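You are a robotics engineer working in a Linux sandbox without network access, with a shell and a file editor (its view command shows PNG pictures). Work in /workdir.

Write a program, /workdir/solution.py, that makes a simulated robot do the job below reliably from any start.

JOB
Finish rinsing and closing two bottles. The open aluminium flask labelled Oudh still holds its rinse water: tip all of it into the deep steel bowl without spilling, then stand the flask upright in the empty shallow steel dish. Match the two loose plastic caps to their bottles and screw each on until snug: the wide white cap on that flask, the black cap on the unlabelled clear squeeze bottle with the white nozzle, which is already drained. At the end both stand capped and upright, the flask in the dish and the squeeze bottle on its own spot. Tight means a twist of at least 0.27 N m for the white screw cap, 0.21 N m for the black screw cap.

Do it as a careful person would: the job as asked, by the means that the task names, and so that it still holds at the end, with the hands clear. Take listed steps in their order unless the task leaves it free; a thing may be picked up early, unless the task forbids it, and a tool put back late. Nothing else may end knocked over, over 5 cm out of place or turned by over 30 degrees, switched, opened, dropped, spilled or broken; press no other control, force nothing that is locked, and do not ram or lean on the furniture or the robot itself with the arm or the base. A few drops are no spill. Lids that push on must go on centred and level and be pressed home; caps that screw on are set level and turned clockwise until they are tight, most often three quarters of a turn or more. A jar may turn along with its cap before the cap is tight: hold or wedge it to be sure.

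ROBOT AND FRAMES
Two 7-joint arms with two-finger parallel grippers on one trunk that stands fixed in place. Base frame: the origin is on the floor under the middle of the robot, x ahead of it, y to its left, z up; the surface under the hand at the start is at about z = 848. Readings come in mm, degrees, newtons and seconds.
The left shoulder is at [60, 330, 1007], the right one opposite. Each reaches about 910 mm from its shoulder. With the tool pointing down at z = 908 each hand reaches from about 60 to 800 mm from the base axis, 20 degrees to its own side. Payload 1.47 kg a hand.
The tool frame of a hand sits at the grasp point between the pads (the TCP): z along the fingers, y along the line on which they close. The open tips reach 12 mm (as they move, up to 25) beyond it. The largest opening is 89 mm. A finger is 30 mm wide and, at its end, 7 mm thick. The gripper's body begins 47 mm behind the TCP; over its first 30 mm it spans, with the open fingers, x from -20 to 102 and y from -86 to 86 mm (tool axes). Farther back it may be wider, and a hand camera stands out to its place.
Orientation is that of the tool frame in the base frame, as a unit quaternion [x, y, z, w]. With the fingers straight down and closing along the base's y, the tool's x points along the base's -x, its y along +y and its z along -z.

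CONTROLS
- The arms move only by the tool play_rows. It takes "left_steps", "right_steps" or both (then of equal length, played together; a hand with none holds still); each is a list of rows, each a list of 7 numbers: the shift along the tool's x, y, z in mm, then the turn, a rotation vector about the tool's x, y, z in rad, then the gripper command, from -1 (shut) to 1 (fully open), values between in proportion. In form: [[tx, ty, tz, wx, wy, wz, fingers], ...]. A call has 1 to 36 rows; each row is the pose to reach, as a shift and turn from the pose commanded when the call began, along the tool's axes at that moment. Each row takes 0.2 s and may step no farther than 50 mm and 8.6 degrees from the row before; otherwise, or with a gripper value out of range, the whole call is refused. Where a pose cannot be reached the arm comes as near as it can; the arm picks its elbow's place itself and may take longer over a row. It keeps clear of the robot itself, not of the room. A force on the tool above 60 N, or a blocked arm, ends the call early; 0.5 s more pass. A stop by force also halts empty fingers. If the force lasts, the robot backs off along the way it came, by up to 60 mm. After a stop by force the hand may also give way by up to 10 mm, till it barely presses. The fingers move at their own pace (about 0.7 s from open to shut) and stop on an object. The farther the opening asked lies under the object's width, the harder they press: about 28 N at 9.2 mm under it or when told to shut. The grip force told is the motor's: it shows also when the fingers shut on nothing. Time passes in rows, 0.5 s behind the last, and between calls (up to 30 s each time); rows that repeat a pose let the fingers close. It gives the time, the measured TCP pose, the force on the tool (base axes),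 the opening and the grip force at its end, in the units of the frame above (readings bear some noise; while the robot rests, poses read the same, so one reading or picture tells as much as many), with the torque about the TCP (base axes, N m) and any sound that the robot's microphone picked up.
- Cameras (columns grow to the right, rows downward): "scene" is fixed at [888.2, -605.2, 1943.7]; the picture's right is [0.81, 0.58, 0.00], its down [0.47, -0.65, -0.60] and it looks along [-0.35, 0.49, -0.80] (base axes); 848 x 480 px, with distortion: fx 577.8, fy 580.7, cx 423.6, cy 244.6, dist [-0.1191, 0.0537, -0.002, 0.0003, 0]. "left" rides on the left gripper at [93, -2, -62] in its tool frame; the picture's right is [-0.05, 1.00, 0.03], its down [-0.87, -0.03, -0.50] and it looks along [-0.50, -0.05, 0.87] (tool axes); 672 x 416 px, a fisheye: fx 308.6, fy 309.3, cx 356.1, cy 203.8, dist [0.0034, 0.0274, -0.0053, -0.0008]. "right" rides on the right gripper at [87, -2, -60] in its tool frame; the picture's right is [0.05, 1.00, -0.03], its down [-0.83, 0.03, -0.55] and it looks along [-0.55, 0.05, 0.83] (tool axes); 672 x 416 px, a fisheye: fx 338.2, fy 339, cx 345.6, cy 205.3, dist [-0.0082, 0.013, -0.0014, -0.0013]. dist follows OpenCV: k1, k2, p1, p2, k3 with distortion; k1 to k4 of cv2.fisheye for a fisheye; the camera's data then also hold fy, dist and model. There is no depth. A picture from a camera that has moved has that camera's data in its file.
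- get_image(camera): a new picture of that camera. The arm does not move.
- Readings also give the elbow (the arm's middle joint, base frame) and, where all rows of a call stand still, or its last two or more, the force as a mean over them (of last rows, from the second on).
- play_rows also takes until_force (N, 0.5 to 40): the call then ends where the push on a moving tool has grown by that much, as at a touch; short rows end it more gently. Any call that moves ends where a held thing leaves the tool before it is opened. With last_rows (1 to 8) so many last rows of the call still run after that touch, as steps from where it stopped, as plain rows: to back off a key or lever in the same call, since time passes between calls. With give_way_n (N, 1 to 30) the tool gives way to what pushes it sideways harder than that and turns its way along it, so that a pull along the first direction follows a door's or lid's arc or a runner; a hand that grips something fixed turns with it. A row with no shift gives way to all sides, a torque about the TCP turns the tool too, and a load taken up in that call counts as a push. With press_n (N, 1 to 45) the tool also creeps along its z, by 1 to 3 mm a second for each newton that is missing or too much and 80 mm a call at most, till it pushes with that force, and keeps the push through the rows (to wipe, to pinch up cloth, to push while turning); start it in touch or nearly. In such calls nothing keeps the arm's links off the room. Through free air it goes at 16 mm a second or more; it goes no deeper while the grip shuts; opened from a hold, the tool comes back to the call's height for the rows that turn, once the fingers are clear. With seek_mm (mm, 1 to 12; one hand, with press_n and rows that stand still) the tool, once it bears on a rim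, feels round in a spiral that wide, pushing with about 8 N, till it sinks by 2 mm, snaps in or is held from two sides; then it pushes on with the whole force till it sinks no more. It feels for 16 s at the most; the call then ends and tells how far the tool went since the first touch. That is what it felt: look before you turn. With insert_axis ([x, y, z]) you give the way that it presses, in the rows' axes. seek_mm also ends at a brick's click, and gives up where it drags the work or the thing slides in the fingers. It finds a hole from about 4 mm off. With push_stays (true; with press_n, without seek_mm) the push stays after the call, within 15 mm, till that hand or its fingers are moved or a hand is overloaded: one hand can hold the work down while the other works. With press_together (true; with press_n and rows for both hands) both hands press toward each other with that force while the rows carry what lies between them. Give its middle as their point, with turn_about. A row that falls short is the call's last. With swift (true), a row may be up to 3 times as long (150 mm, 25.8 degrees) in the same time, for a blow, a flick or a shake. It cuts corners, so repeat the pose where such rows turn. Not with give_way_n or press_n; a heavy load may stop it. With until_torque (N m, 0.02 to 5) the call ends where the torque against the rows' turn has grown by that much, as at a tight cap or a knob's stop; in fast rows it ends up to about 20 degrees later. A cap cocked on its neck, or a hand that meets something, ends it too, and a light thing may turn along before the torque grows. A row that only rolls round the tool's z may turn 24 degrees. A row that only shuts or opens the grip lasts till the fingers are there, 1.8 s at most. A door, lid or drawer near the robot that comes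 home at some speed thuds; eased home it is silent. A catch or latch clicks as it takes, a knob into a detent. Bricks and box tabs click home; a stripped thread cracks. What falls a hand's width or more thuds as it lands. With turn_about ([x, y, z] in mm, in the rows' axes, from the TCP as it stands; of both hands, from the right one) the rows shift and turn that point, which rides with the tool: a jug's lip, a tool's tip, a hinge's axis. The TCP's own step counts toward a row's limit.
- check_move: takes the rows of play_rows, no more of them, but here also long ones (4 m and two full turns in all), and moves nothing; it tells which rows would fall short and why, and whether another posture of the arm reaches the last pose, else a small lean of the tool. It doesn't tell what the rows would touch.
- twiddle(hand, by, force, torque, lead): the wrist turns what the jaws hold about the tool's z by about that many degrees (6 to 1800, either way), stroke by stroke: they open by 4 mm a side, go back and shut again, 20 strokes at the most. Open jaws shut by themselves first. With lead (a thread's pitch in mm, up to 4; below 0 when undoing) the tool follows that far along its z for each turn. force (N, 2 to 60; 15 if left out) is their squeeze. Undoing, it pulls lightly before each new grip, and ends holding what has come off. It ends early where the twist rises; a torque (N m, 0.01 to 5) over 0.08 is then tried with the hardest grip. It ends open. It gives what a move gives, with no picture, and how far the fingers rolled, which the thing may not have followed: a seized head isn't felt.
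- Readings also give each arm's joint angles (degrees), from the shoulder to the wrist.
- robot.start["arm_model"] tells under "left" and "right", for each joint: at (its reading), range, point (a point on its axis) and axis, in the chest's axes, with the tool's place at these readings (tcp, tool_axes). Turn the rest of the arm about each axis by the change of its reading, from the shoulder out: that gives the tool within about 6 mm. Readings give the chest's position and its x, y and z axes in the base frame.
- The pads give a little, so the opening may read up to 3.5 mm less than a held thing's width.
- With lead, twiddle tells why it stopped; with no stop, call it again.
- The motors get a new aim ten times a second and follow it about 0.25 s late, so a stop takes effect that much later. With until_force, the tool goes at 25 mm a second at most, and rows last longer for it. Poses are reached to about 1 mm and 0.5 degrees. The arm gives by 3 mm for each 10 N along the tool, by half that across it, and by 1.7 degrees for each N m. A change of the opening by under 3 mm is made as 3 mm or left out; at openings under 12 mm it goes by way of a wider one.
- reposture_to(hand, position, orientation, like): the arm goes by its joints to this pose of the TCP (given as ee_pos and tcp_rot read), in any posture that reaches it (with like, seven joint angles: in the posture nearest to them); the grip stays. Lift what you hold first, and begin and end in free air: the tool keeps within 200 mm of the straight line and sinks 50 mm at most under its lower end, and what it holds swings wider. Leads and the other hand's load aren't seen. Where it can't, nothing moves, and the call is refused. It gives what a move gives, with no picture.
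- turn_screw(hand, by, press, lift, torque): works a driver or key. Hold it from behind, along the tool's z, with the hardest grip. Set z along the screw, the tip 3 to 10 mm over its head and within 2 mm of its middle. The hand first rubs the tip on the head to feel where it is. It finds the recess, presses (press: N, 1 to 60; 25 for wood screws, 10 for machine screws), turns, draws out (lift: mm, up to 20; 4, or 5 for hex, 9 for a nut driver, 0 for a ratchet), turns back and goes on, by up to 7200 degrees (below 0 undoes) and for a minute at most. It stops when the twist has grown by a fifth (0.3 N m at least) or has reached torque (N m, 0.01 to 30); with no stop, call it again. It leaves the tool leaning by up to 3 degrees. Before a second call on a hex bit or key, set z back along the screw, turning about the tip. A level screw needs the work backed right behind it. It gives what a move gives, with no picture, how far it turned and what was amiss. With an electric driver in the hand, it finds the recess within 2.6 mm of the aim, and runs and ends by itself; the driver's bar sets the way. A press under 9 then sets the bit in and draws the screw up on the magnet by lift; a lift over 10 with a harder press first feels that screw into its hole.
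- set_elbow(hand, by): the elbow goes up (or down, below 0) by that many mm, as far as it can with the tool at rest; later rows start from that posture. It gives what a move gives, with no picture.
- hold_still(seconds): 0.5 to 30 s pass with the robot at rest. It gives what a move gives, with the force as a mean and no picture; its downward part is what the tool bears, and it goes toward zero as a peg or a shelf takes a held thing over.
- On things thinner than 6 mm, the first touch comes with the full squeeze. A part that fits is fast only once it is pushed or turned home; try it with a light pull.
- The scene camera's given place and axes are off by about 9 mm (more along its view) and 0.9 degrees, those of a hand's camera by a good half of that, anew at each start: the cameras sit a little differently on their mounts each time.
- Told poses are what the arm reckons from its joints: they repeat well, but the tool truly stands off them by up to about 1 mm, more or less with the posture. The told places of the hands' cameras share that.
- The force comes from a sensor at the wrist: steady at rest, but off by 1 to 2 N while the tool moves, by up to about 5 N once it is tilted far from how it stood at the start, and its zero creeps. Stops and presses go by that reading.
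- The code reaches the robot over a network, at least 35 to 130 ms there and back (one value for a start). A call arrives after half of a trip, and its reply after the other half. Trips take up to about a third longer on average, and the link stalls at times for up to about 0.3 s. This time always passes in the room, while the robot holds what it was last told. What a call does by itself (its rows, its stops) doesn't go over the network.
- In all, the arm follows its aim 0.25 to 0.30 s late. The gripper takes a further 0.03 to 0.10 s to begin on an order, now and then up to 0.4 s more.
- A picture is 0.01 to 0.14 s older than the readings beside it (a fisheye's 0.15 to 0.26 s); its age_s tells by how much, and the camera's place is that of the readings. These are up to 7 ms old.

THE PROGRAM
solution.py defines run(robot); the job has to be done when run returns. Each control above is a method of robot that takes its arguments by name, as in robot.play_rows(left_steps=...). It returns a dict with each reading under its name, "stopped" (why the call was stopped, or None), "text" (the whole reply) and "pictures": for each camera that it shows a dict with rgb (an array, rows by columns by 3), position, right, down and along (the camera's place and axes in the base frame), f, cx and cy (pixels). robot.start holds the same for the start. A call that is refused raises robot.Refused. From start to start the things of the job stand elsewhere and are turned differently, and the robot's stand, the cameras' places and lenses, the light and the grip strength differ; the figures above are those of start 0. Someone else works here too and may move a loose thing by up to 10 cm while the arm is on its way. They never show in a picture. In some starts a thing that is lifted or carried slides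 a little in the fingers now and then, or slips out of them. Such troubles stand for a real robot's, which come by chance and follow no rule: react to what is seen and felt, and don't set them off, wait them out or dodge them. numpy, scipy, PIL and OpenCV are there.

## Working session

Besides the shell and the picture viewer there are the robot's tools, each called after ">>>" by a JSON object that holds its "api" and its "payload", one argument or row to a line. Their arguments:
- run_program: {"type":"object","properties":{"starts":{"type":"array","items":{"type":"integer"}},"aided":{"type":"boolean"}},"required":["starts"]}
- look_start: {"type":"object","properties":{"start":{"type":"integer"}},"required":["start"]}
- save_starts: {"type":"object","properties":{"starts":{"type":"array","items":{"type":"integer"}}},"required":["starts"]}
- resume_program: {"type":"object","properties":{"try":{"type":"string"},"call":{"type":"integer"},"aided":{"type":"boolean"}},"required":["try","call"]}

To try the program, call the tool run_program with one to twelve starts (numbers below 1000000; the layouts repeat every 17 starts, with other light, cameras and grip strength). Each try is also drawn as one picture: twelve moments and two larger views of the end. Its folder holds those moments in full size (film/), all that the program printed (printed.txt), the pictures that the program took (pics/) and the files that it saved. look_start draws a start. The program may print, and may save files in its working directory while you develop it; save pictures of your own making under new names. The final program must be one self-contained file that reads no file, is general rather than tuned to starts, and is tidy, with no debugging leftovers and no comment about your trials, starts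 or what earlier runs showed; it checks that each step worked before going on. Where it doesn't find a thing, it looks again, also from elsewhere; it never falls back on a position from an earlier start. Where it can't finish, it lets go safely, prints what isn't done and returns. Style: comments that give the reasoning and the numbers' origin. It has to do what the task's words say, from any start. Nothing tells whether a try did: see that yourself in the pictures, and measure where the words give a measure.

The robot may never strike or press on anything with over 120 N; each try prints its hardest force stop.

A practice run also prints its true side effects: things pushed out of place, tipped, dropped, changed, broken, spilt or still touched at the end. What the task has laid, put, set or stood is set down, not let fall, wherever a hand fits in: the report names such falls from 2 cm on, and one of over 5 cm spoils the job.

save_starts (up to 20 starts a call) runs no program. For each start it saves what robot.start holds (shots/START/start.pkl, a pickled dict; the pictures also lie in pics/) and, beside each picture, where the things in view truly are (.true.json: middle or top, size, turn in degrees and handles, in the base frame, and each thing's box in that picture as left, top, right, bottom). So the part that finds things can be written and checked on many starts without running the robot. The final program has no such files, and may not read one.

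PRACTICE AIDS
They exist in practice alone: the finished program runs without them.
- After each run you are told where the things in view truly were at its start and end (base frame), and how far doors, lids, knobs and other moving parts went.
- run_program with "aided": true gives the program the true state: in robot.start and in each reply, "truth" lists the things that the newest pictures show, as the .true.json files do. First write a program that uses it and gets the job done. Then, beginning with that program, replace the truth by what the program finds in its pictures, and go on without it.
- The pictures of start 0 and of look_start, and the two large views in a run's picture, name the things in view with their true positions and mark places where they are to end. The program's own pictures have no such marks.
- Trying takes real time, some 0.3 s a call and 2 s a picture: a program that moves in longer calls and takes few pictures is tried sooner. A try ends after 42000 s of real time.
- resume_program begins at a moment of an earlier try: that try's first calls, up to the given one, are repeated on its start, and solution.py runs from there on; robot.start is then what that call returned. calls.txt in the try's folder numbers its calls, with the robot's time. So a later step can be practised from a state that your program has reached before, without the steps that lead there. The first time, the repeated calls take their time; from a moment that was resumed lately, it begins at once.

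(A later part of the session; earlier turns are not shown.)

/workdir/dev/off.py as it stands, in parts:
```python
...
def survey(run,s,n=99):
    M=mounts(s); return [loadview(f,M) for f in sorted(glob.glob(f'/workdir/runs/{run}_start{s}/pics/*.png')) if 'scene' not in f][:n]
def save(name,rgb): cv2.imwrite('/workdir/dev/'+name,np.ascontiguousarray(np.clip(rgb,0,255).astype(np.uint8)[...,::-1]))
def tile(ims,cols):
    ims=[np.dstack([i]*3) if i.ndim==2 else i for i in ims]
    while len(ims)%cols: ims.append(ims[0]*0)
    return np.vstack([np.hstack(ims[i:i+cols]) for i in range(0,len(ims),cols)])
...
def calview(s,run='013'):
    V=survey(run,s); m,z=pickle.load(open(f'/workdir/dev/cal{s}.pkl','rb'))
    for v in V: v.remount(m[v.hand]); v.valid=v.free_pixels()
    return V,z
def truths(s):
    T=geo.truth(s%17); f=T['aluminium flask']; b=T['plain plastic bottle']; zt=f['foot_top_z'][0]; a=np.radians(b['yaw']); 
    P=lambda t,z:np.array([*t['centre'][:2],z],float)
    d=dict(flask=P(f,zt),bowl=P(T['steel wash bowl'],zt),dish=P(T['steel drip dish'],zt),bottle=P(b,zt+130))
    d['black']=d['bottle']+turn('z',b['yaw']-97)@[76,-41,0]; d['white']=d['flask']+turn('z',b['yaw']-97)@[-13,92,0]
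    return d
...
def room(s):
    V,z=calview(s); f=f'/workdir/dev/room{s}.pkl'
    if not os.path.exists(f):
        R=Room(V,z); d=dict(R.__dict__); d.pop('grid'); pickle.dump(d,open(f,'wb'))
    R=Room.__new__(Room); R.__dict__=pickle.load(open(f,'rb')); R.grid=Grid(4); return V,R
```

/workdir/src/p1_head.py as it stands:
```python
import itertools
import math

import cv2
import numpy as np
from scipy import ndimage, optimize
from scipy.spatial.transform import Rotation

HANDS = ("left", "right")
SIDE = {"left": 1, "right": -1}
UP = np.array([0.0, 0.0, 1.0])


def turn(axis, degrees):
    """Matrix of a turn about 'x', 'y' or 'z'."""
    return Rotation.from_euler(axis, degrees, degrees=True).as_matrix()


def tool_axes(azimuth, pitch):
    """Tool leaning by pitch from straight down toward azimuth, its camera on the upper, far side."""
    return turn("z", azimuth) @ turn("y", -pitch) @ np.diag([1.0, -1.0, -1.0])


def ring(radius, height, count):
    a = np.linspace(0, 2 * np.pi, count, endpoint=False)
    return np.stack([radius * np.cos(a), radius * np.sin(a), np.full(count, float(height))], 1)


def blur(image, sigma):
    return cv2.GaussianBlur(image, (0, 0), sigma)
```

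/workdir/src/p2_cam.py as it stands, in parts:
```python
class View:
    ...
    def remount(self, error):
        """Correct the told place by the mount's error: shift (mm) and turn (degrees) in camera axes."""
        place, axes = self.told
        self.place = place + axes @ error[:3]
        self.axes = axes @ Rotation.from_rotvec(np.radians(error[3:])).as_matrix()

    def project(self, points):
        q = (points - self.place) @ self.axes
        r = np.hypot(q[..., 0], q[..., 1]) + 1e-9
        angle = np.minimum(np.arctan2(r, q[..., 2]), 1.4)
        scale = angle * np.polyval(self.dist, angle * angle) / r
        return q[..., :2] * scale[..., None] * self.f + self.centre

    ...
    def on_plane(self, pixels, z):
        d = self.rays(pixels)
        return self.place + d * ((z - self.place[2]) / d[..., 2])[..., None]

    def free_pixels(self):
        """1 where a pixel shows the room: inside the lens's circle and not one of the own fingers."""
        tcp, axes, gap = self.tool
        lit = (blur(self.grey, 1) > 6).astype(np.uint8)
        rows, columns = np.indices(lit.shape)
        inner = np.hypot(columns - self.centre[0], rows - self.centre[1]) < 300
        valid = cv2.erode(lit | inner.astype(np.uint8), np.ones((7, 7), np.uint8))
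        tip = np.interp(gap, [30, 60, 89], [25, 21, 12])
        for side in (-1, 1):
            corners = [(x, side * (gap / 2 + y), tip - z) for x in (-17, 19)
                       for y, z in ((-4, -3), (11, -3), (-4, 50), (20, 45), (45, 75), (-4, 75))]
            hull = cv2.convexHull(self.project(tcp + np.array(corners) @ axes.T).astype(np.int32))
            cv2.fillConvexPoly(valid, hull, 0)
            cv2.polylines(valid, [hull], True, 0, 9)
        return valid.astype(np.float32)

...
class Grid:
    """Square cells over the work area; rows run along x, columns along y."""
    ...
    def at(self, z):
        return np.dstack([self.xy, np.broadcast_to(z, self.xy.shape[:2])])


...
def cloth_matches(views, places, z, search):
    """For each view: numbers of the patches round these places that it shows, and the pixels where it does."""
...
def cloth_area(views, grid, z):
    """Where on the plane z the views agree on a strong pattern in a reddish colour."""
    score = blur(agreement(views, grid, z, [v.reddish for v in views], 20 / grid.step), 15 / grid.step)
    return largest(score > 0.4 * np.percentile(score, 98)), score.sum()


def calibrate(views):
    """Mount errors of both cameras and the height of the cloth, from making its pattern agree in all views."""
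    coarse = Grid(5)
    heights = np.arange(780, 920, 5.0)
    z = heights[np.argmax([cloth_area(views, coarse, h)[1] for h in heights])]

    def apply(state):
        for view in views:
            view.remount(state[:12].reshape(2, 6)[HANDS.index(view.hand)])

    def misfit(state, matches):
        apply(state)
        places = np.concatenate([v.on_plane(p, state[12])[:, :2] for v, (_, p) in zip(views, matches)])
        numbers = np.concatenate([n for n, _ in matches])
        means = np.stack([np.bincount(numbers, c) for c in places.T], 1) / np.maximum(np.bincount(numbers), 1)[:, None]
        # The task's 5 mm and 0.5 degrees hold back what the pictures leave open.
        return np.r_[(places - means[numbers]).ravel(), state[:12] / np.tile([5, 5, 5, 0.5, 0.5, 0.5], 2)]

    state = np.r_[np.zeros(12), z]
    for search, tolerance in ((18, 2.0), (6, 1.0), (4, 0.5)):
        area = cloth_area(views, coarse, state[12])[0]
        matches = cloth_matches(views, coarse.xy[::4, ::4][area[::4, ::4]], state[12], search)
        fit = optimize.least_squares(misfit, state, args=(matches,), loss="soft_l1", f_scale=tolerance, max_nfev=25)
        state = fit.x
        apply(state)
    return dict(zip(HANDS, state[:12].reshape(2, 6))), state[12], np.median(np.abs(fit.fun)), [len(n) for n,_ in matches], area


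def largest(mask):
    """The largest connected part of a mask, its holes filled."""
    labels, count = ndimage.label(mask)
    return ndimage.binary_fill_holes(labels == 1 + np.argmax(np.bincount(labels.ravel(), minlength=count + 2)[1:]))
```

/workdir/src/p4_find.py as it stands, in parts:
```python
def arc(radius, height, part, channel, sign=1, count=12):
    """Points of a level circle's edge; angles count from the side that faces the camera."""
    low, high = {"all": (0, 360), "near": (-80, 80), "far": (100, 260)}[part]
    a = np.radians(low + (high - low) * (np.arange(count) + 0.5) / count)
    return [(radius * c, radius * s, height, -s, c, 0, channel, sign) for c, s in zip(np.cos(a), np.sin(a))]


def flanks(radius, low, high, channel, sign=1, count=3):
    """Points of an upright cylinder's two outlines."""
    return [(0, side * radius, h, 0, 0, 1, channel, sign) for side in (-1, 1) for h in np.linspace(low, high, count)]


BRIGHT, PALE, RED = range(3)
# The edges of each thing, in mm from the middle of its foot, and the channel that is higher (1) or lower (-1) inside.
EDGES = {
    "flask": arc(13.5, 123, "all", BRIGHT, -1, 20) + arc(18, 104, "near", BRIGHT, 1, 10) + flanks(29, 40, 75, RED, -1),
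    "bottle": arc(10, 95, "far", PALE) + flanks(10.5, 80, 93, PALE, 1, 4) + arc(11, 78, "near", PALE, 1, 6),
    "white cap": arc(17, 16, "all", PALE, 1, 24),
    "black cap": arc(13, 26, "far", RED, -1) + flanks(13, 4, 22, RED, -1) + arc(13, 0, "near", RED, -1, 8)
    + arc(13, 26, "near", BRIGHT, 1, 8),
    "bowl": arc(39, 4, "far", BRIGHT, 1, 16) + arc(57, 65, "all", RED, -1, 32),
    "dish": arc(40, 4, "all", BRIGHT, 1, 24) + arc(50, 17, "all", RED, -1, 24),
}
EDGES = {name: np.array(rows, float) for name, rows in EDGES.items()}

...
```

```bash
cd /workdir; cat > dev/t.py <<'E'
exec(open('/workdir/dev/off.py').read())
ims=[]
for s,h in ((0,'left'),(13,'right'),(3,'left')):
    V,z=calview(s); vs=[v for v in V if v.hand==h]; v=vs[0]; t,R,_=v.tool
    A=np.mean([u.rgb for u in vs],0); A=255*(A/160).clip(0,1)**.7
    im=cv2.resize(A,None,fx=3,fy=3,interpolation=cv2.INTER_CUBIC)
    for sd in (-1,1):
        for x in (-15,15):
            for y in (44.4,51.4):
                for zz in (12,-32):
                    u=v.project(t+R@[x,sd*y,zz]); cv2.circle(im,tuple((u*3+1).astype(int)),3,(0,255,0),-1)
    ims.append(im[750:,300:1900])
save('m.png',tile(ims,1))
E
python dev/t.py
```

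```text
(no output)
```

View /workdir/dev/m.png

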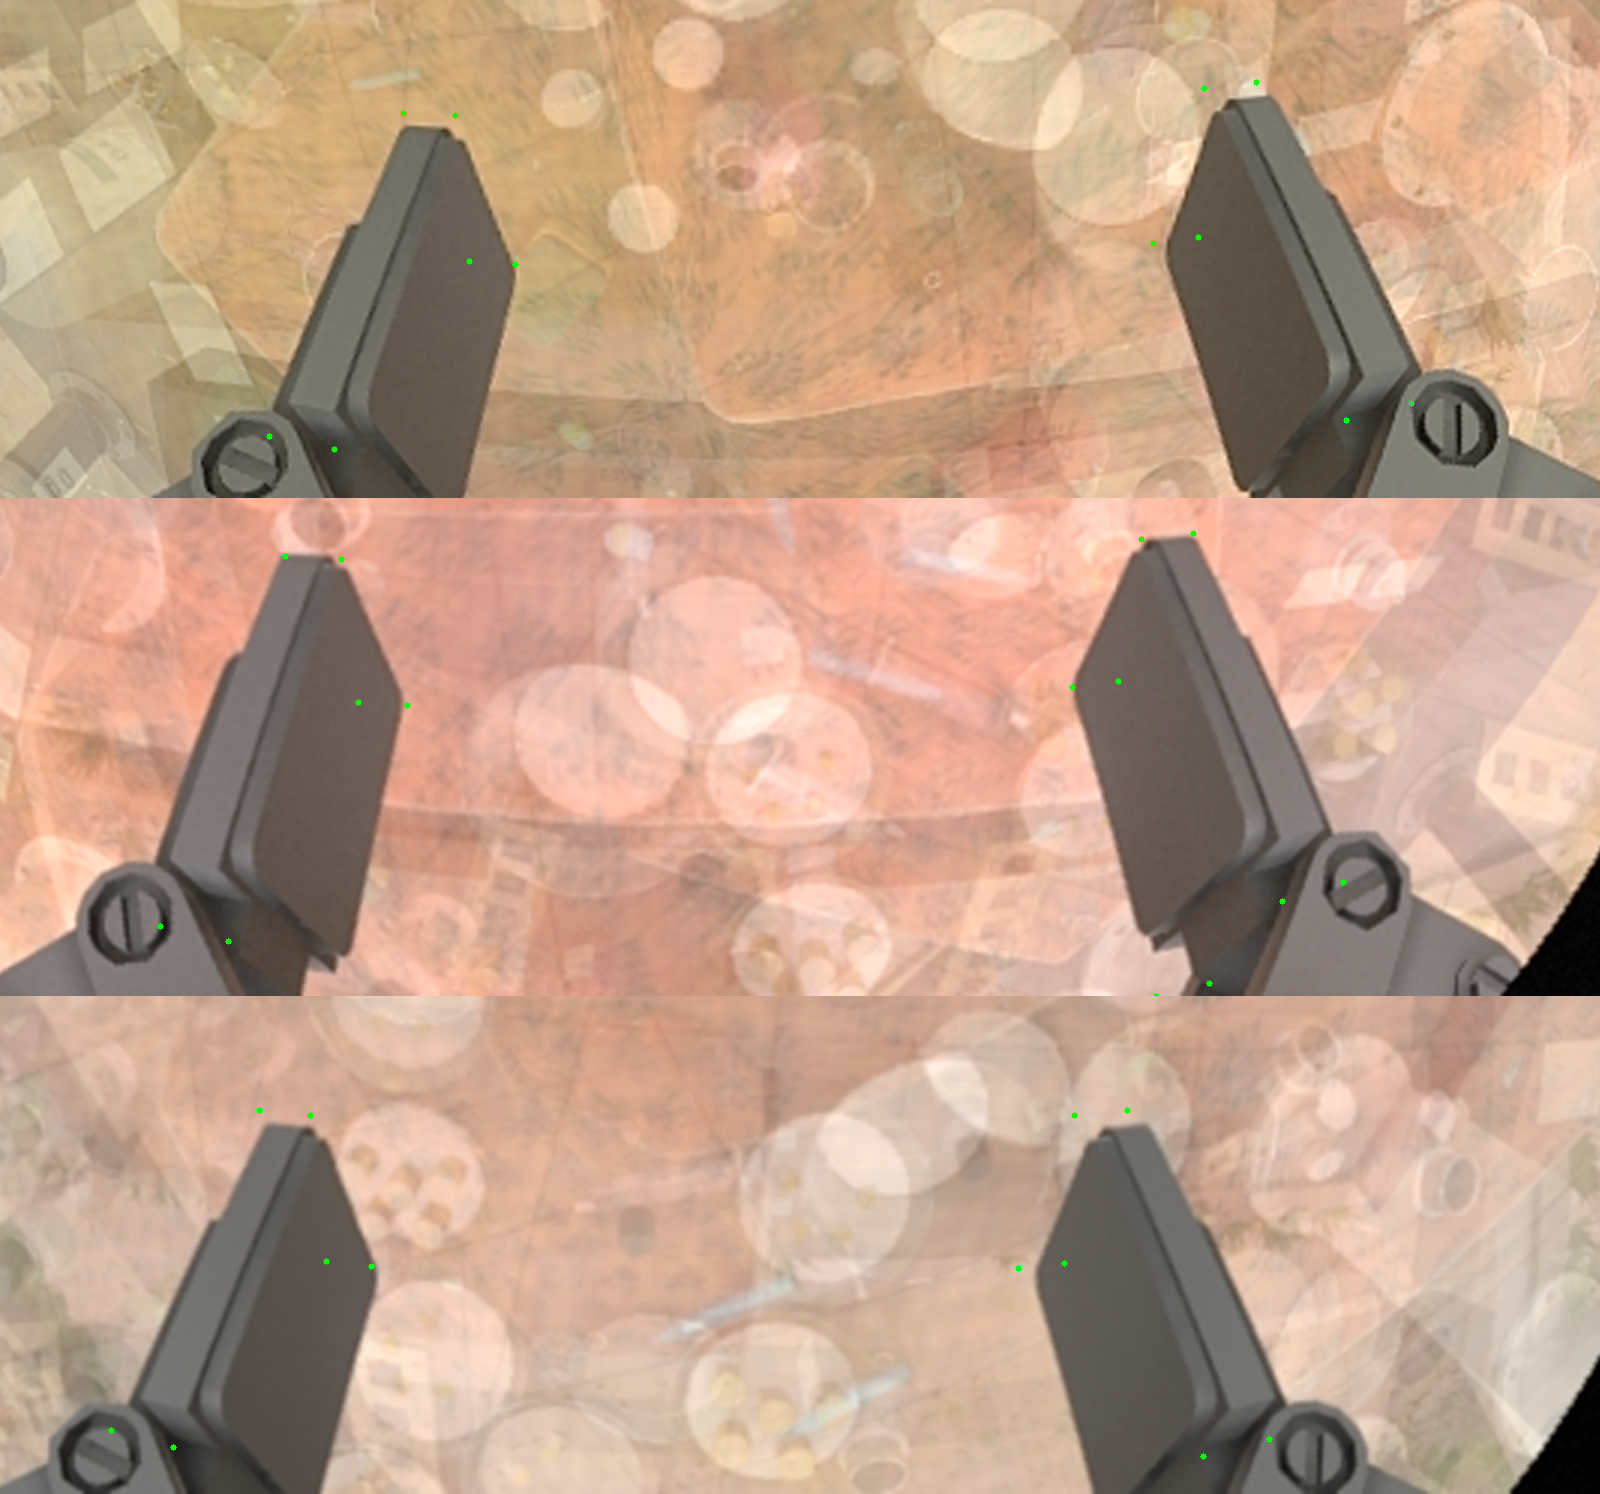

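```bash
cd /workdir; python - <<'E'
s=open('src/p2_cam.py').read()
a=s.index('def calibrate(views):')
s=s[:a]+'''# Outline of an open finger as its camera sees it: the ends of four straight edges, then the way out of the finger.
# Tool axes, y counted from the pad's face: a finger is 30 mm wide and 7 thick, and its tip is 12 beyond the TCP.
FINGER_EDGES = [((-10, 0, 12), (10, 0, 12), (0, -1, 0)), ((-15, 0, 6), (-15, 0, -14), (0, -1, 0)),
                ((15, 3, 12), (15, 5, 12), (0, 0, 1)), ((15, 7, 9), (15, 7, 1), (0, 1, 0))]


def finger_outline(views):
    """Points of the fingers' edges in the room, the pixels where the first view has them, and the normals there."""
    view = views[0]
    tcp, axes, gap = view.tool
    # The fingers are the one thing that stays sharp in the mean of a hand's pictures.
    mean = np.mean([v.grey / np.median(v.grey) for v in views], axis=0)
    steps = np.arange(-14, 14, 0.25)
    outline = []
    for side, (first, last, out), t in itertools.product((-1, 1), FINGER_EDGES, (0, 0.5, 1)):
        along, out = (axes @ (np.array(d) * (1, side, 1)) for d in (np.subtract(last, first), out))
        point = tcp + axes @ (np.add(first, (0, gap / 2, 0)) * (1, side, 1)) + t * along
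        pixel, ahead, outside = view.project(np.array([point, point + 0.1 * along, point + out]))
        normal = (ahead - pixel)[::-1] * (1, -1)
        normal *= np.sign(normal @ (outside - pixel)) / np.linalg.norm(normal)
        profile = ndimage.map_coordinates(mean, (pixel + steps[:, None] * normal).T[::-1], order=1, mode="nearest")
        rise = ndimage.gaussian_filter1d(np.sqrt(profile), 4, order=1)
        outline.append((point, pixel + steps[rise.argmax()] * normal, normal))
    return (view, *map(np.array, zip(*outline)))


'''+s[a:]
open('src/p2_cam.py','w').write(s)
E
cat > dev/t.py <<'E'
exec(open('/workdir/dev/off.py').read())
res=[]
for s in [0,1,4,13,2,3,7,11]:
    V,z=calview(s)
    for h in HANDS:
        v,P,U,N=finger_outline([v for v in V if v.hand==h])
        r=((U-v.project(P))*N).sum(1)*np.linalg.norm(P-v.place,axis=1)/v.f[0]; r=r.reshape(2,4,3); res.append(r)
        print(s,h,r.mean(2).ravel(),np.ptp(r,axis=2).max())
res=np.array(res); print(res[:8].mean((0,1)),res[8:].mean((0,1)))
E
python dev/t.py
```

```text
0 left [-0.1   0.83 -1.5  -0.52 -1.65 -0.9  -1.73  1.01] 0.257464343496162
0 right [-0.44  0.06 -1.19  0.2  -0.7  -0.1  -1.34  0.26] 0.2512644683058262
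1 left [-0.03  0.1  -0.55  0.18 -0.03 -0.13 -0.43 -1.04] 4.1058752269504
1 right [-0.27  0.12 -1.17  0.   -0.4   0.13 -1.31  0.  ] 0.13922207554953347
4 left [ 0.3  -0.17  0.16  0.21  0.29 -0.03  0.39  0.09] 0.18083230332043781
4 right [-1.36  0.2  -2.5  -0.18 -1.28 -0.1  -2.24  0.03] 0.5402340766429629
13 left [-0.44  0.   -1.1   0.16 -0.87 -0.24 -1.24 -0.93] 4.14373905522292
13 right [ 0.18 -0.56  0.35  0.65  0.52  0.37 -0.09 -0.12] 0.1876779820673562
2 left [-1.76 -0.5  -1.92  0.82 -1.16  0.12 -1.97 -1.04] 4.678284812539711
2 right [-0.47 -0.75  0.   -0.36 -0.54 -0.82  0.03  1.15] 4.400534594952236
3 left [ 0.73  1.69 -1.43 -1.46 -2.34 -1.63 -1.95  1.45] 0.45008157393249903
3 right [ 1.01  1.67 -0.49 -0.94 -2.71 -2.92 -1.12  3.01] 1.2422677496635421
7 left [-1.15 -1.19 -0.18  1.73 -0.37  0.02 -0.2   0.92] 1.2376763424020816
7 right [ 0.46  2.96 -2.78 -2.39 -3.77 -2.87 -3.35  0.98] 4.383889467665872
11 left [-0.59  0.13 -1.48  0.11 -1.16 -0.44 -1.48 -0.72] 4.066717549746974
11 right [ 0.42  1.06 -1.   -0.43 -2.42 -2.06 -1.43 -1.5 ] 1.2828246751880654
[[-0.41 -0.4  -0.38]
 [-0.04 -0.02 -0.02]
 [-0.99 -0.96 -0.96]
 [ 0.11 -0.06 -0.05]] [[-1.01 -0.97 -0.99]
 [-0.4  -0.41 -0.23]
 [-1.44 -1.28 -1.18]
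 [ 0.13  0.46 -0.34]]
```

```bash
cd /workdir; python - <<'E'
s=open('src/p2_cam.py').read()
s=s.replace('''FINGER_EDGES = [((-10, 0, 12), (10, 0, 12), (0, -1, 0)), ((-15, 0, 6), (-15, 0, -14), (0, -1, 0)),
                ((15, 3, 12), (15, 5, 12), (0, 0, 1)), ((15, 7, 9), (15, 7, 1), (0, 1, 0))]''','''FINGER_EDGES = [((-10, 0, 11.3), (10, 0, 11.3), (0, -1, 0)), ((-15, 0, 6), (-15, 0, -14), (0, -1, 0)),
                ((15, 3, 11.3), (15, 5, 11.3), (0, 0, 1)), ((15, 7, 9), (15, 7, 5), (0, 1, 0))]''').replace("its tip is 12 beyond","its tip a good 11 beyond")
a=s.index('def calibrate(views):'); b=s.index('def largest(mask):')
s=s[:a]+'''def calibrate(views):
    """Mount errors of both cameras and the height of the cloth.

    The cloth's pattern has to agree in all views, which fixes the cameras' turn; the fingers have to show
    where they are, which fixes their place.
    """
    coarse = Grid(5)
    heights = np.arange(780, 920, 5.0)
    z = heights[np.argmax([cloth_area(views, coarse, h)[1] for h in heights])]

    def apply(state):
        for view in views:
            view.remount(state[:12].reshape(2, 6)[HANDS.index(view.hand)])

    def misfit(state, matches, fingers):
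        apply(state)
        places = np.concatenate([v.on_plane(p, state[12])[:, :2] for v, (_, p) in zip(views, matches)])
        numbers = np.concatenate([n for n, _ in matches])
        means = np.stack([np.bincount(numbers, c) for c in places.T], 1) / np.maximum(np.bincount(numbers), 1)[:, None]
        outlines = [3 * ((pixels - v.project(points)) * normals).sum(1) for v, points, pixels, normals in fingers]
        # The task's 5 mm and 0.5 degrees hold back what the pictures leave open.
        return np.concatenate([(places - means[numbers]).ravel(), *outlines, state[:12] / np.repeat([5, 0.5] * 2, 3)])

    state, fingers = np.r_[np.zeros(12), z], []
    for search, tolerance in ((18, 2.0), (6, 1.0), (4, 0.7)):
        area = cloth_area(views, coarse, state[12])[0]
        matches = cloth_matches(views, coarse.xy[::4, ::4][area[::4, ::4]], state[12], search)
        fit = optimize.least_squares(misfit, state, args=(matches, fingers), loss="soft_l1", f_scale=tolerance, max_nfev=30)
        state = fit.x
        apply(state)
        fingers = [finger_outline([v for v in views if v.hand == hand]) for hand in HANDS]
    for view in views:
        view.valid = view.free_pixels()
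    return dict(zip(HANDS, state[:12].reshape(2, 6))), state[12], np.median(np.abs(fit.fun))


'''+s[b:]
s=s.replace('''        tip = np.interp(gap, [30, 60, 89], [25, 21, 12])
        for side in (-1, 1):
            corners = [(x, side * (gap / 2 + y), tip - z) for x in (-17, 19)
                       for y, z in ((-4, -3), (11, -3), (-4, 50), (20, 45), (45, 75), (-4, 75))]
            hull = cv2.convexHull(self.project(tcp + np.array(corners) @ axes.T).astype(np.int32))
            cv2.fillConvexPoly(valid, hull, 0)
            cv2.polylines(valid, [hull], True, 0, 9)
''','''        pad, link = ((-2, -2), (10, -2), (-2, 45), (14, 45)), ((4, 34), (19, 34), (50, 70), (4, 70))
        for side, part in itertools.product((-1, 1), (pad, link)):
            corners = [(x, side * (gap / 2 + y), fingertip(gap) - z) for x in (-16, 17) for y, z in part]
            hull = cv2.convexHull(self.project(tcp + np.array(corners) @ axes.T).astype(np.int32))
            cv2.fillConvexPoly(valid, hull, 0)
''')
open('src/p2_cam.py','w').write(s)
s=open('src/p1_head.py').read()
s+='''
def fingertip(gap):
    """How far the fingers end beyond the TCP: they swing on parallel links."""
    return np.interp(gap, [25, 45, 65, 89], [25, 23, 19.5, 12])

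'''
open('src/p1_head.py','w').write(s)
s=open('src/p4_find.py').read()
a=s.index('EDGES = {\n'); b=s.index('EDGES = {name')
s=s[:a]+'''EDGES = {
    "flask": arc(12.3, 122, "all", BRIGHT, -1, 20) + arc(17.3, 104, "near", BRIGHT, 1, 10) + flanks(29, 40, 75, RED, -1),
    "bottle": arc(9.6, 94.5, "far", PALE) + flanks(10.5, 80, 90, PALE, 1, 4) + arc(11.2, 79, "near", PALE, 1, 6),
    "white cap": arc(17.2, 15.5, "all", PALE, 1, 24) + arc(17.2, 1, "near", RED, -1, 6),
    "black cap": arc(12.6, 26, "all", RED, -1, 20) + flanks(13, 6, 20, BRIGHT, -1) + arc(12.6, 1.5, "near", BRIGHT, -1, 8),
    "bowl": arc(41, 6, "far", BRIGHT, 1, 16) + arc(57.5, 65, "far", RED, -1, 16) + arc(56, 64, "near", BRIGHT, 1, 16),
    "dish": arc(41, 3, "all", BRIGHT, 1, 24) + arc(50.5, 16, "all", RED, -1, 24),
}
'''+s[b:]
open('src/p4_find.py','w').write(s)
E
rm dev/room*.pkl; cat > dev/t.py <<'E'
exec(open('/workdir/dev/off.py').read())
for s in [0,1,4,13,2,3,7,11]:
    V=survey('013',s); m,z,res=calibrate(V); T=truths(s); pickle.dump((m,z),open(f'/workdir/dev/cal{s}.pkl','wb'))
    V,R=room(s); P=R.grid.at(R.ground); out=[]; F={}
    print(s,'z %.1f %.1f'%(z-T['bottle'][2],R.table_z-T['flask'][2]),'res %.2f'%res,m['left'],m['right'])
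    ontable=ndimage.binary_dilation(R.rises>0,iterations=2)&~R.block&(np.abs(P[...,1])<450)
    for name,k in (('flask','flask'),('bowl','bowl'),('dish','dish'),('white cap','white'),('bottle','bottle'),('black cap','black')):
        f=search(V,name,P[R.block if k in('bottle','black') else ontable],3); F[name]=f[0][0]
        out.append('%s %s %.2f/%.2f'%(k,(f[0][0]-T[k])[:2].round(1),f[0][1],f[1][1]))
    print('    ',*out,sep=' | '); pickle.dump(F,open(f'dev/found{s}.pkl','wb'))
E
python dev/t.py
```

```text
0 z -1.2 -1.0 res 0.28 [0.09 2.03 1.07 0.1  0.05 0.35] [  1.63   4.9  -10.85   0.42  -0.14  -0.2 ]
     | flask [0.5 1.1] 0.83/0.20 | bowl [-0.4  2.2] 0.73/0.27 | dish [-0.8  0.8] 0.76/0.66 | white [22.   0.7] 0.83/0.40 | bottle [0.5 0.8] 0.66/0.17 | black [-0.8  0.6] 0.91/0.24
1 z -1.1 0.1 res 0.32 [ 1.75 -0.74 -5.14 -0.25 -0.06 -0.43] [ 1.22 -2.09 -2.86 -0.18  0.2  -0.21]
     | flask [1.6 0. ] 0.73/0.15 | bowl [1.2 0.2] 0.65/0.24 | dish [1.  0.2] 0.68/0.62 | white [23.3 -0.6] 0.82/0.37 | bottle [ 1.4 -0.4] 0.67/0.15 | black [ 0.5 -0.7] 0.91/0.21
4 z -0.8 -0.6 res 0.38 [  0.32   0.8  -14.16   0.04  -0.14   0.05] [-4.27  4.27  2.16 -0.3   0.03 -0.07]
     | flask [ 0.8 -0.9] 0.72/0.14 | bowl [ 0.9 -0.9] 0.61/0.28 | dish [ 0.9 -1.8] 0.67/0.59 | white [21.7 -6.7] 0.79/0.37 | bottle [ 0.3 -1.6] 0.65/0.16 | black [-0.8 -1.5] 0.91/0.17
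13 z -0.5 0.5 res 0.36 [-1.3   6.71  3.46  0.09  0.06  0.64] [-0.91 -1.86  5.06 -0.26 -0.24 -0.13]
     | flask [0.5 1.6] 0.73/0.17 | bowl [1.  3.2] 0.64/0.23 | dish [-0.1  2. ] 0.67/0.65 | white [22.  -2.4] 0.74/0.35 | bottle [1.1 1.1] 0.67/0.14 | black [-0.   1.2] 0.86/0.19
2 z -0.0 0.4 res 0.38 [ 3.57 -5.37  2.16  0.11 -0.32  0.24] [ 4.68 -2.47 -7.86 -0.18 -0.    0.58]
     | flask [0.5 0.2] 0.78/0.19 | bowl [0.1 0.2] 0.69/0.34 | dish [0.2 1.2] 0.76/0.66 | white [-20.5   3.5] 0.74/0.38 | bottle [-0.5 -0.7] 0.55/0.15 | black [ 0.3 -0.7] 0.90/0.16
3 z -1.2 0.9 res 0.60 [ 3.06  1.97  7.78  0.22 -0.51 -0.06] [-1.34 -0.9  12.43 -0.05  0.48  0.38]
     | flask [-1.3  1.2] 0.71/0.17 | bowl [-0.6  0.8] 0.71/0.28 | dish [-0.5  1.7] 0.72/0.62 | white [-22.6   5.9] 0.65/0.36 | bottle [-1.3 -0.4] 0.51/0.13 | black [-1.2 -0. ] 0.91/0.15
7 z 1.1 1.4 res 0.54 [ 3.48  1.23  8.68  0.24 -0.25 -0.12] [ 6.56  4.38  3.02  0.33 -0.33 -0.02]
     | flask [-0.1 -0.5] 0.75/0.19 | bowl [ 0.4 -1.2] 0.65/0.30 | dish [ 0.5 -0.6] 0.70/0.62 | white [-21.5   3.4] 0.73/0.37 | bottle [-0.8 -1.3] 0.59/0.16 | black [ 0.3 -1.2] 0.87/0.18
11 z -1.5 -0.2 res 0.44 [ 1.04  5.9  -6.42 -0.05  0.13 -0.05] [-3.47  3.63 -2.44 -0.32 -0.3  -0.13]
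     | flask [0.  0.5] 0.79/0.19 | bowl [-0.3  0.4] 0.72/0.30 | dish [0.3 0.3] 0.71/0.64 | white [-22.1   0.8] 0.77/0.38 | bottle [0.1 0.6] 0.48/0.14 | black [0.7 1.4] 0.96/0.17
```

```bash
cd /workdir; ls; ls src dev runs; wc -l src/*.py; cat src/p1_head.py src/p2_cam.py
```

```text
dev
m.png
m0.png
m1.png
m2.png
pics
runs
shots
solution.py
src
start0
tab.py
dev:
cal0.pkl
cal1.pkl
cal11.pkl
cal13.pkl
cal2.pkl
cal3.pkl
cal4.pkl
cal7.pkl
com.py
e1.py
e10.py
e2.py
e3.py
e4.py
e5.py
e6.py
e7.py
e8.py
e9.py
found0.pkl
found1.pkl
found11.pkl
found13.pkl
found2.pkl
found3.pkl
found4.pkl
found7.pkl
geo.py
kin.py
lib0.py
m.png
m2.png
mont.py
off.py
room0.pkl
room1.pkl
room11.pkl
room13.pkl
room2.pkl
room3.pkl
room4.pkl
room7.pkl
st.py
t.py
vol0.npy
vol11.npy
vol2.npy
vol4.npy

runs:
002_start2
003_start3
004_start3
005_start3
006_start3
007_start0
008_start0
009_start0
010_start0
011_start0
011_start1
011_start2
011_start3
011_start5
011_start7
011_start8
012_start8
013_start0
013_start1
013_start11
013_start13
013_start2
013_start3
013_start4
013_start7

src:
p1_head.py
p2_cam.py
p3_room.py
p4_find.py
   36 src/p1_head.py
  200 src/p2_cam.py
  104 src/p3_room.py
   81 src/p4_find.py
  421 total
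import itertools
import math

import cv2
import numpy as np
from scipy import ndimage, optimize
from scipy.spatial.transform import Rotation

HANDS = ("left", "right")
SIDE = {"left": 1, "right": -1}
UP = np.array([0.0, 0.0, 1.0])


def turn(axis, degrees):
    """Matrix of a turn about 'x', 'y' or 'z'."""
    return Rotation.from_euler(axis, degrees, degrees=True).as_matrix()


def tool_axes(azimuth, pitch):
    """Tool leaning by pitch from straight down toward azimuth, its camera on the upper, far side."""
    return turn("z", azimuth) @ turn("y", -pitch) @ np.diag([1.0, -1.0, -1.0])


def ring(radius, height, count):
    a = np.linspace(0, 2 * np.pi, count, endpoint=False)
    return np.stack([radius * np.cos(a), radius * np.sin(a), np.full(count, float(height))], 1)


def blur(image, sigma):
    return cv2.GaussianBlur(image, (0, 0), sigma)


def fingertip(gap):
    """How far the fingers end beyond the TCP: they swing on parallel links."""
    return np.interp(gap, [25, 45, 65, 89], [25, 23, 19.5, 12])


class View:
    """One picture of a hand's fisheye camera, with its geometry."""

    def __init__(self, picture, hand, tcp, axes, gap):
        self.hand = hand
        self.rgb = np.asarray(picture["rgb"], np.float32)
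        self.grey = self.rgb.mean(2)
        self.f = np.array([picture["f"], picture["fy"]], float)
        self.centre = np.array([picture["cx"], picture["cy"]], float)
        self.dist = np.r_[1.0, picture["dist"]][::-1]
        told = Rotation.from_matrix(np.array([picture[k] for k in ("right", "down", "along")]).T)
        self.told = np.array(picture["position"], float), told.as_matrix()
        self.tool = tcp, axes, gap
        self.remount(np.zeros(6))
        self.valid = self.free_pixels()
        level = np.log(blur(self.rgb, 1) + 8)
        self.redness = level[..., 0] - level[..., 1]
        # Colour casts differ from picture to picture, but the cloth is always redder than most of one.
        red = (self.redness > np.median(self.redness[self.valid > 0]) + 0.12).astype(np.float32)
        self.reddish = cv2.morphologyEx(red, cv2.MORPH_CLOSE, np.ones((15, 15))) * self.valid

    def remount(self, error):
        """Correct the told place by the mount's error: shift (mm) and turn (degrees) in camera axes."""
        place, axes = self.told
        self.place = place + axes @ error[:3]
        self.axes = axes @ Rotation.from_rotvec(np.radians(error[3:])).as_matrix()

    def project(self, points):
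        q = (points - self.place) @ self.axes
        r = np.hypot(q[..., 0], q[..., 1]) + 1e-9
        angle = np.minimum(np.arctan2(r, q[..., 2]), 1.4)
        scale = angle * np.polyval(self.dist, angle * angle) / r
        return q[..., :2] * scale[..., None] * self.f + self.centre

    def rays(self, pixels):
        m = (pixels - self.centre) / self.f
        r = np.hypot(m[..., 0], m[..., 1]) + 1e-9
        angle = r
        for _ in range(6):
            angle = r / np.polyval(self.dist, angle * angle)
        return np.concatenate([m * (np.sin(angle) / r)[..., None], np.cos(angle)[..., None]], -1) @ self.axes.T

    def on_plane(self, pixels, z):
        d = self.rays(pixels)
        return self.place + d * ((z - self.place[2]) / d[..., 2])[..., None]

    def free_pixels(self):
        """1 where a pixel shows the room: inside the lens's circle and not one of the own fingers."""
        tcp, axes, gap = self.tool
        lit = (blur(self.grey, 1) > 6).astype(np.uint8)
        rows, columns = np.indices(lit.shape)
        inner = np.hypot(columns - self.centre[0], rows - self.centre[1]) < 300
        valid = cv2.erode(lit | inner.astype(np.uint8), np.ones((7, 7), np.uint8))
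        pad, link = ((-2, -2), (10, -2), (-2, 45), (14, 45)), ((4, 34), (19, 34), (50, 70), (4, 70))
        for side, part in itertools.product((-1, 1), (pad, link)):
            corners = [(x, side * (gap / 2 + y), fingertip(gap) - z) for x in (-16, 17) for y, z in part]
            hull = cv2.convexHull(self.project(tcp + np.array(corners) @ axes.T).astype(np.int32))
            cv2.fillConvexPoly(valid, hull, 0)
        return valid.astype(np.float32)

    def sample(self, points, *images):
        """The images' values where these points of the room appear (0 outside the picture)."""
        uv = self.project(points).astype(np.float32)
        return [cv2.remap(image, uv[..., 0], uv[..., 1], cv2.INTER_LINEAR) for image in images]


class Grid:
    """Square cells over the work area; rows run along x, columns along y."""

    def __init__(self, step, low=(180, -620), high=(1060, 620)):
        self.step, self.low = step, np.array(low, float)
        self.xy = np.stack(np.meshgrid(*[np.arange(a, b, step) for a, b in zip(low, high)], indexing="ij"), -1).astype(float)

    def at(self, z):
        return np.dstack([self.xy, np.broadcast_to(z, self.xy.shape[:2])])


def agreement(views, grid, z, where, scale):
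    """How well the views' texture (finer than scale, in cells) agrees if it lies on the plane z."""
    total, squares, count = 0, 0, 0
    for view, mask in zip(views, where):
        grey, seen = view.sample(grid.at(z), view.grey, mask)
        seen = (seen > 0.99).astype(np.float32)
        level = np.log(grey + 8)
        detail = (level - blur(level * seen, scale) / (blur(seen, scale) + 1e-6)) * seen
        detail /= np.sqrt(blur(detail ** 2, 2 * scale)) + 0.05
        total, squares, count = total + detail, squares + detail ** 2, count + seen
    return (total ** 2 - squares) / np.maximum(count * (count - 1), 30)


def peak_offset(score):
    """Place of a match's peak from the middle of its window, to a fraction of a cell."""
    i, j = np.unravel_index(score.argmax(), score.shape)
    if score[i, j] < 0.6 or min(i, j) == 0 or max(i, j) == len(score) - 1:
        return None
    fine = [(a - c) / (2 * (a - 2 * b + c) - 1e-9) for a, b, c in (score[i - 1:i + 2, j], score[i, j - 1:j + 2])]
    return np.array([i, j]) + fine - len(score) // 2


def cloth_matches(views, places, z, search):
    """For each view: numbers of the patches round these places that it shows, and the pixels where it does."""
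    half = 16
    edge = half + search
    grid = Grid(1, places.min(0) - edge, places.max(0) + edge + 1)
    flat = []
    for view in views:
        grey, seen = view.sample(grid.at(z), view.grey, view.valid)
        # Oblique and far views blur the pattern; 0.4 pixel a millimetre is the least that still matches.
        offset = view.place - grid.at(z)
        sharpness = view.f[0] * offset[..., 2] / (offset ** 2).sum(-1)
        whole = cv2.erode((seen > 0.99).astype(np.uint8), np.ones((2 * half + 1,) * 2, np.uint8))
        flat.append((blur(grey, 0.8), sharpness * whole * (sharpness > 0.4)))
    found = [([], []) for _ in views]
    for number, (i, j) in enumerate((places - grid.low).astype(int)):
        best = int(np.argmax([quality[i, j] for _, quality in flat]))
        patch = flat[best][0][i - half:i + half + 1, j - half:j + half + 1]
        for view, (grey, quality), (numbers, pixels) in zip(views, flat, found):
            if quality[i, j] > 0:
                window = grey[i - edge:i + edge + 1, j - edge:j + edge + 1]
                shift = peak_offset(cv2.matchTemplate(window, patch, cv2.TM_CCOEFF_NORMED))
                if shift is not None:
                    numbers.append(number)
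                    pixels.append(view.project(np.r_[grid.xy[i, j] + shift * grid.step, z]))
    return [(np.array(n, int), np.array(p).reshape(-1, 2)) for n, p in found]


def cloth_area(views, grid, z):
    """Where on the plane z the views agree on a strong pattern in a reddish colour."""
    score = blur(agreement(views, grid, z, [v.reddish for v in views], 20 / grid.step), 15 / grid.step)
    return largest(score > 0.4 * np.percentile(score, 98)), score.sum()


# Outline of an open finger as its camera sees it: the ends of four straight edges, then the way out of the finger.
# Tool axes, y counted from the pad's face: a finger is 30 mm wide and 7 thick, and its tip a good 11 beyond the TCP.
FINGER_EDGES = [((-10, 0, 11.3), (10, 0, 11.3), (0, -1, 0)), ((-15, 0, 6), (-15, 0, -14), (0, -1, 0)),
                ((15, 3, 11.3), (15, 5, 11.3), (0, 0, 1)), ((15, 7, 9), (15, 7, 5), (0, 1, 0))]


def finger_outline(views):
    """Points of the fingers' edges in the room, the pixels where the first view has them, and the normals there."""
    view = views[0]
    tcp, axes, gap = view.tool
    # The fingers are the one thing that stays sharp in the mean of a hand's pictures.
    mean = np.mean([v.grey / np.median(v.grey) for v in views], axis=0)
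    steps = np.arange(-14, 14, 0.25)
    outline = []
    for side, (first, last, out), t in itertools.product((-1, 1), FINGER_EDGES, (0, 0.5, 1)):
        along, out = (axes @ (np.array(d) * (1, side, 1)) for d in (np.subtract(last, first), out))
        point = tcp + axes @ (np.add(first, (0, gap / 2, 0)) * (1, side, 1)) + t * along
        pixel, ahead, outside = view.project(np.array([point, point + 0.1 * along, point + out]))
        normal = (ahead - pixel)[::-1] * (1, -1)
        normal *= np.sign(normal @ (outside - pixel)) / np.linalg.norm(normal)
        profile = ndimage.map_coordinates(mean, (pixel + steps[:, None] * normal).T[::-1], order=1, mode="nearest")
        rise = ndimage.gaussian_filter1d(np.sqrt(profile), 4, order=1)
        outline.append((point, pixel + steps[rise.argmax()] * normal, normal))
    return (view, *map(np.array, zip(*outline)))


def calibrate(views):
    """Mount errors of both cameras and the height of the cloth.

    The cloth's pattern has to agree in all views, which fixes the cameras' turn; the fingers have to show
    where they are, which fixes their place.
    """
    coarse = Grid(5)
    heights = np.arange(780, 920, 5.0)
    z = heights[np.argmax([cloth_area(views, coarse, h)[1] for h in heights])]

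    def apply(state):
        for view in views:
            view.remount(state[:12].reshape(2, 6)[HANDS.index(view.hand)])

    def misfit(state, matches, fingers):
        apply(state)
        places = np.concatenate([v.on_plane(p, state[12])[:, :2] for v, (_, p) in zip(views, matches)])
        numbers = np.concatenate([n for n, _ in matches])
        means = np.stack([np.bincount(numbers, c) for c in places.T], 1) / np.maximum(np.bincount(numbers), 1)[:, None]
        outlines = [3 * ((pixels - v.project(points)) * normals).sum(1) for v, points, pixels, normals in fingers]
        # The task's 5 mm and 0.5 degrees hold back what the pictures leave open.
        return np.concatenate([(places - means[numbers]).ravel(), *outlines, state[:12] / np.repeat([5, 0.5] * 2, 3)])

    state, fingers = np.r_[np.zeros(12), z], []
    for search, tolerance in ((18, 2.0), (6, 1.0), (4, 0.7)):
        area = cloth_area(views, coarse, state[12])[0]
        matches = cloth_matches(views, coarse.xy[::4, ::4][area[::4, ::4]], state[12], search)
        fit = optimize.least_squares(misfit, state, args=(matches, fingers), loss="soft_l1", f_scale=tolerance, max_nfev=30)
        state = fit.x
        apply(state)
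        fingers = [finger_outline([v for v in views if v.hand == hand]) for hand in HANDS]
    for view in views:
        view.valid = view.free_pixels()
    return dict(zip(HANDS, state[:12].reshape(2, 6))), state[12], np.median(np.abs(fit.fun))


def largest(mask):
    """The largest connected part of a mask, its holes filled."""
    labels, count = ndimage.label(mask)
    return ndimage.binary_fill_holes(labels == 1 + np.argmax(np.bincount(labels.ravel(), minlength=count + 2)[1:]))
```

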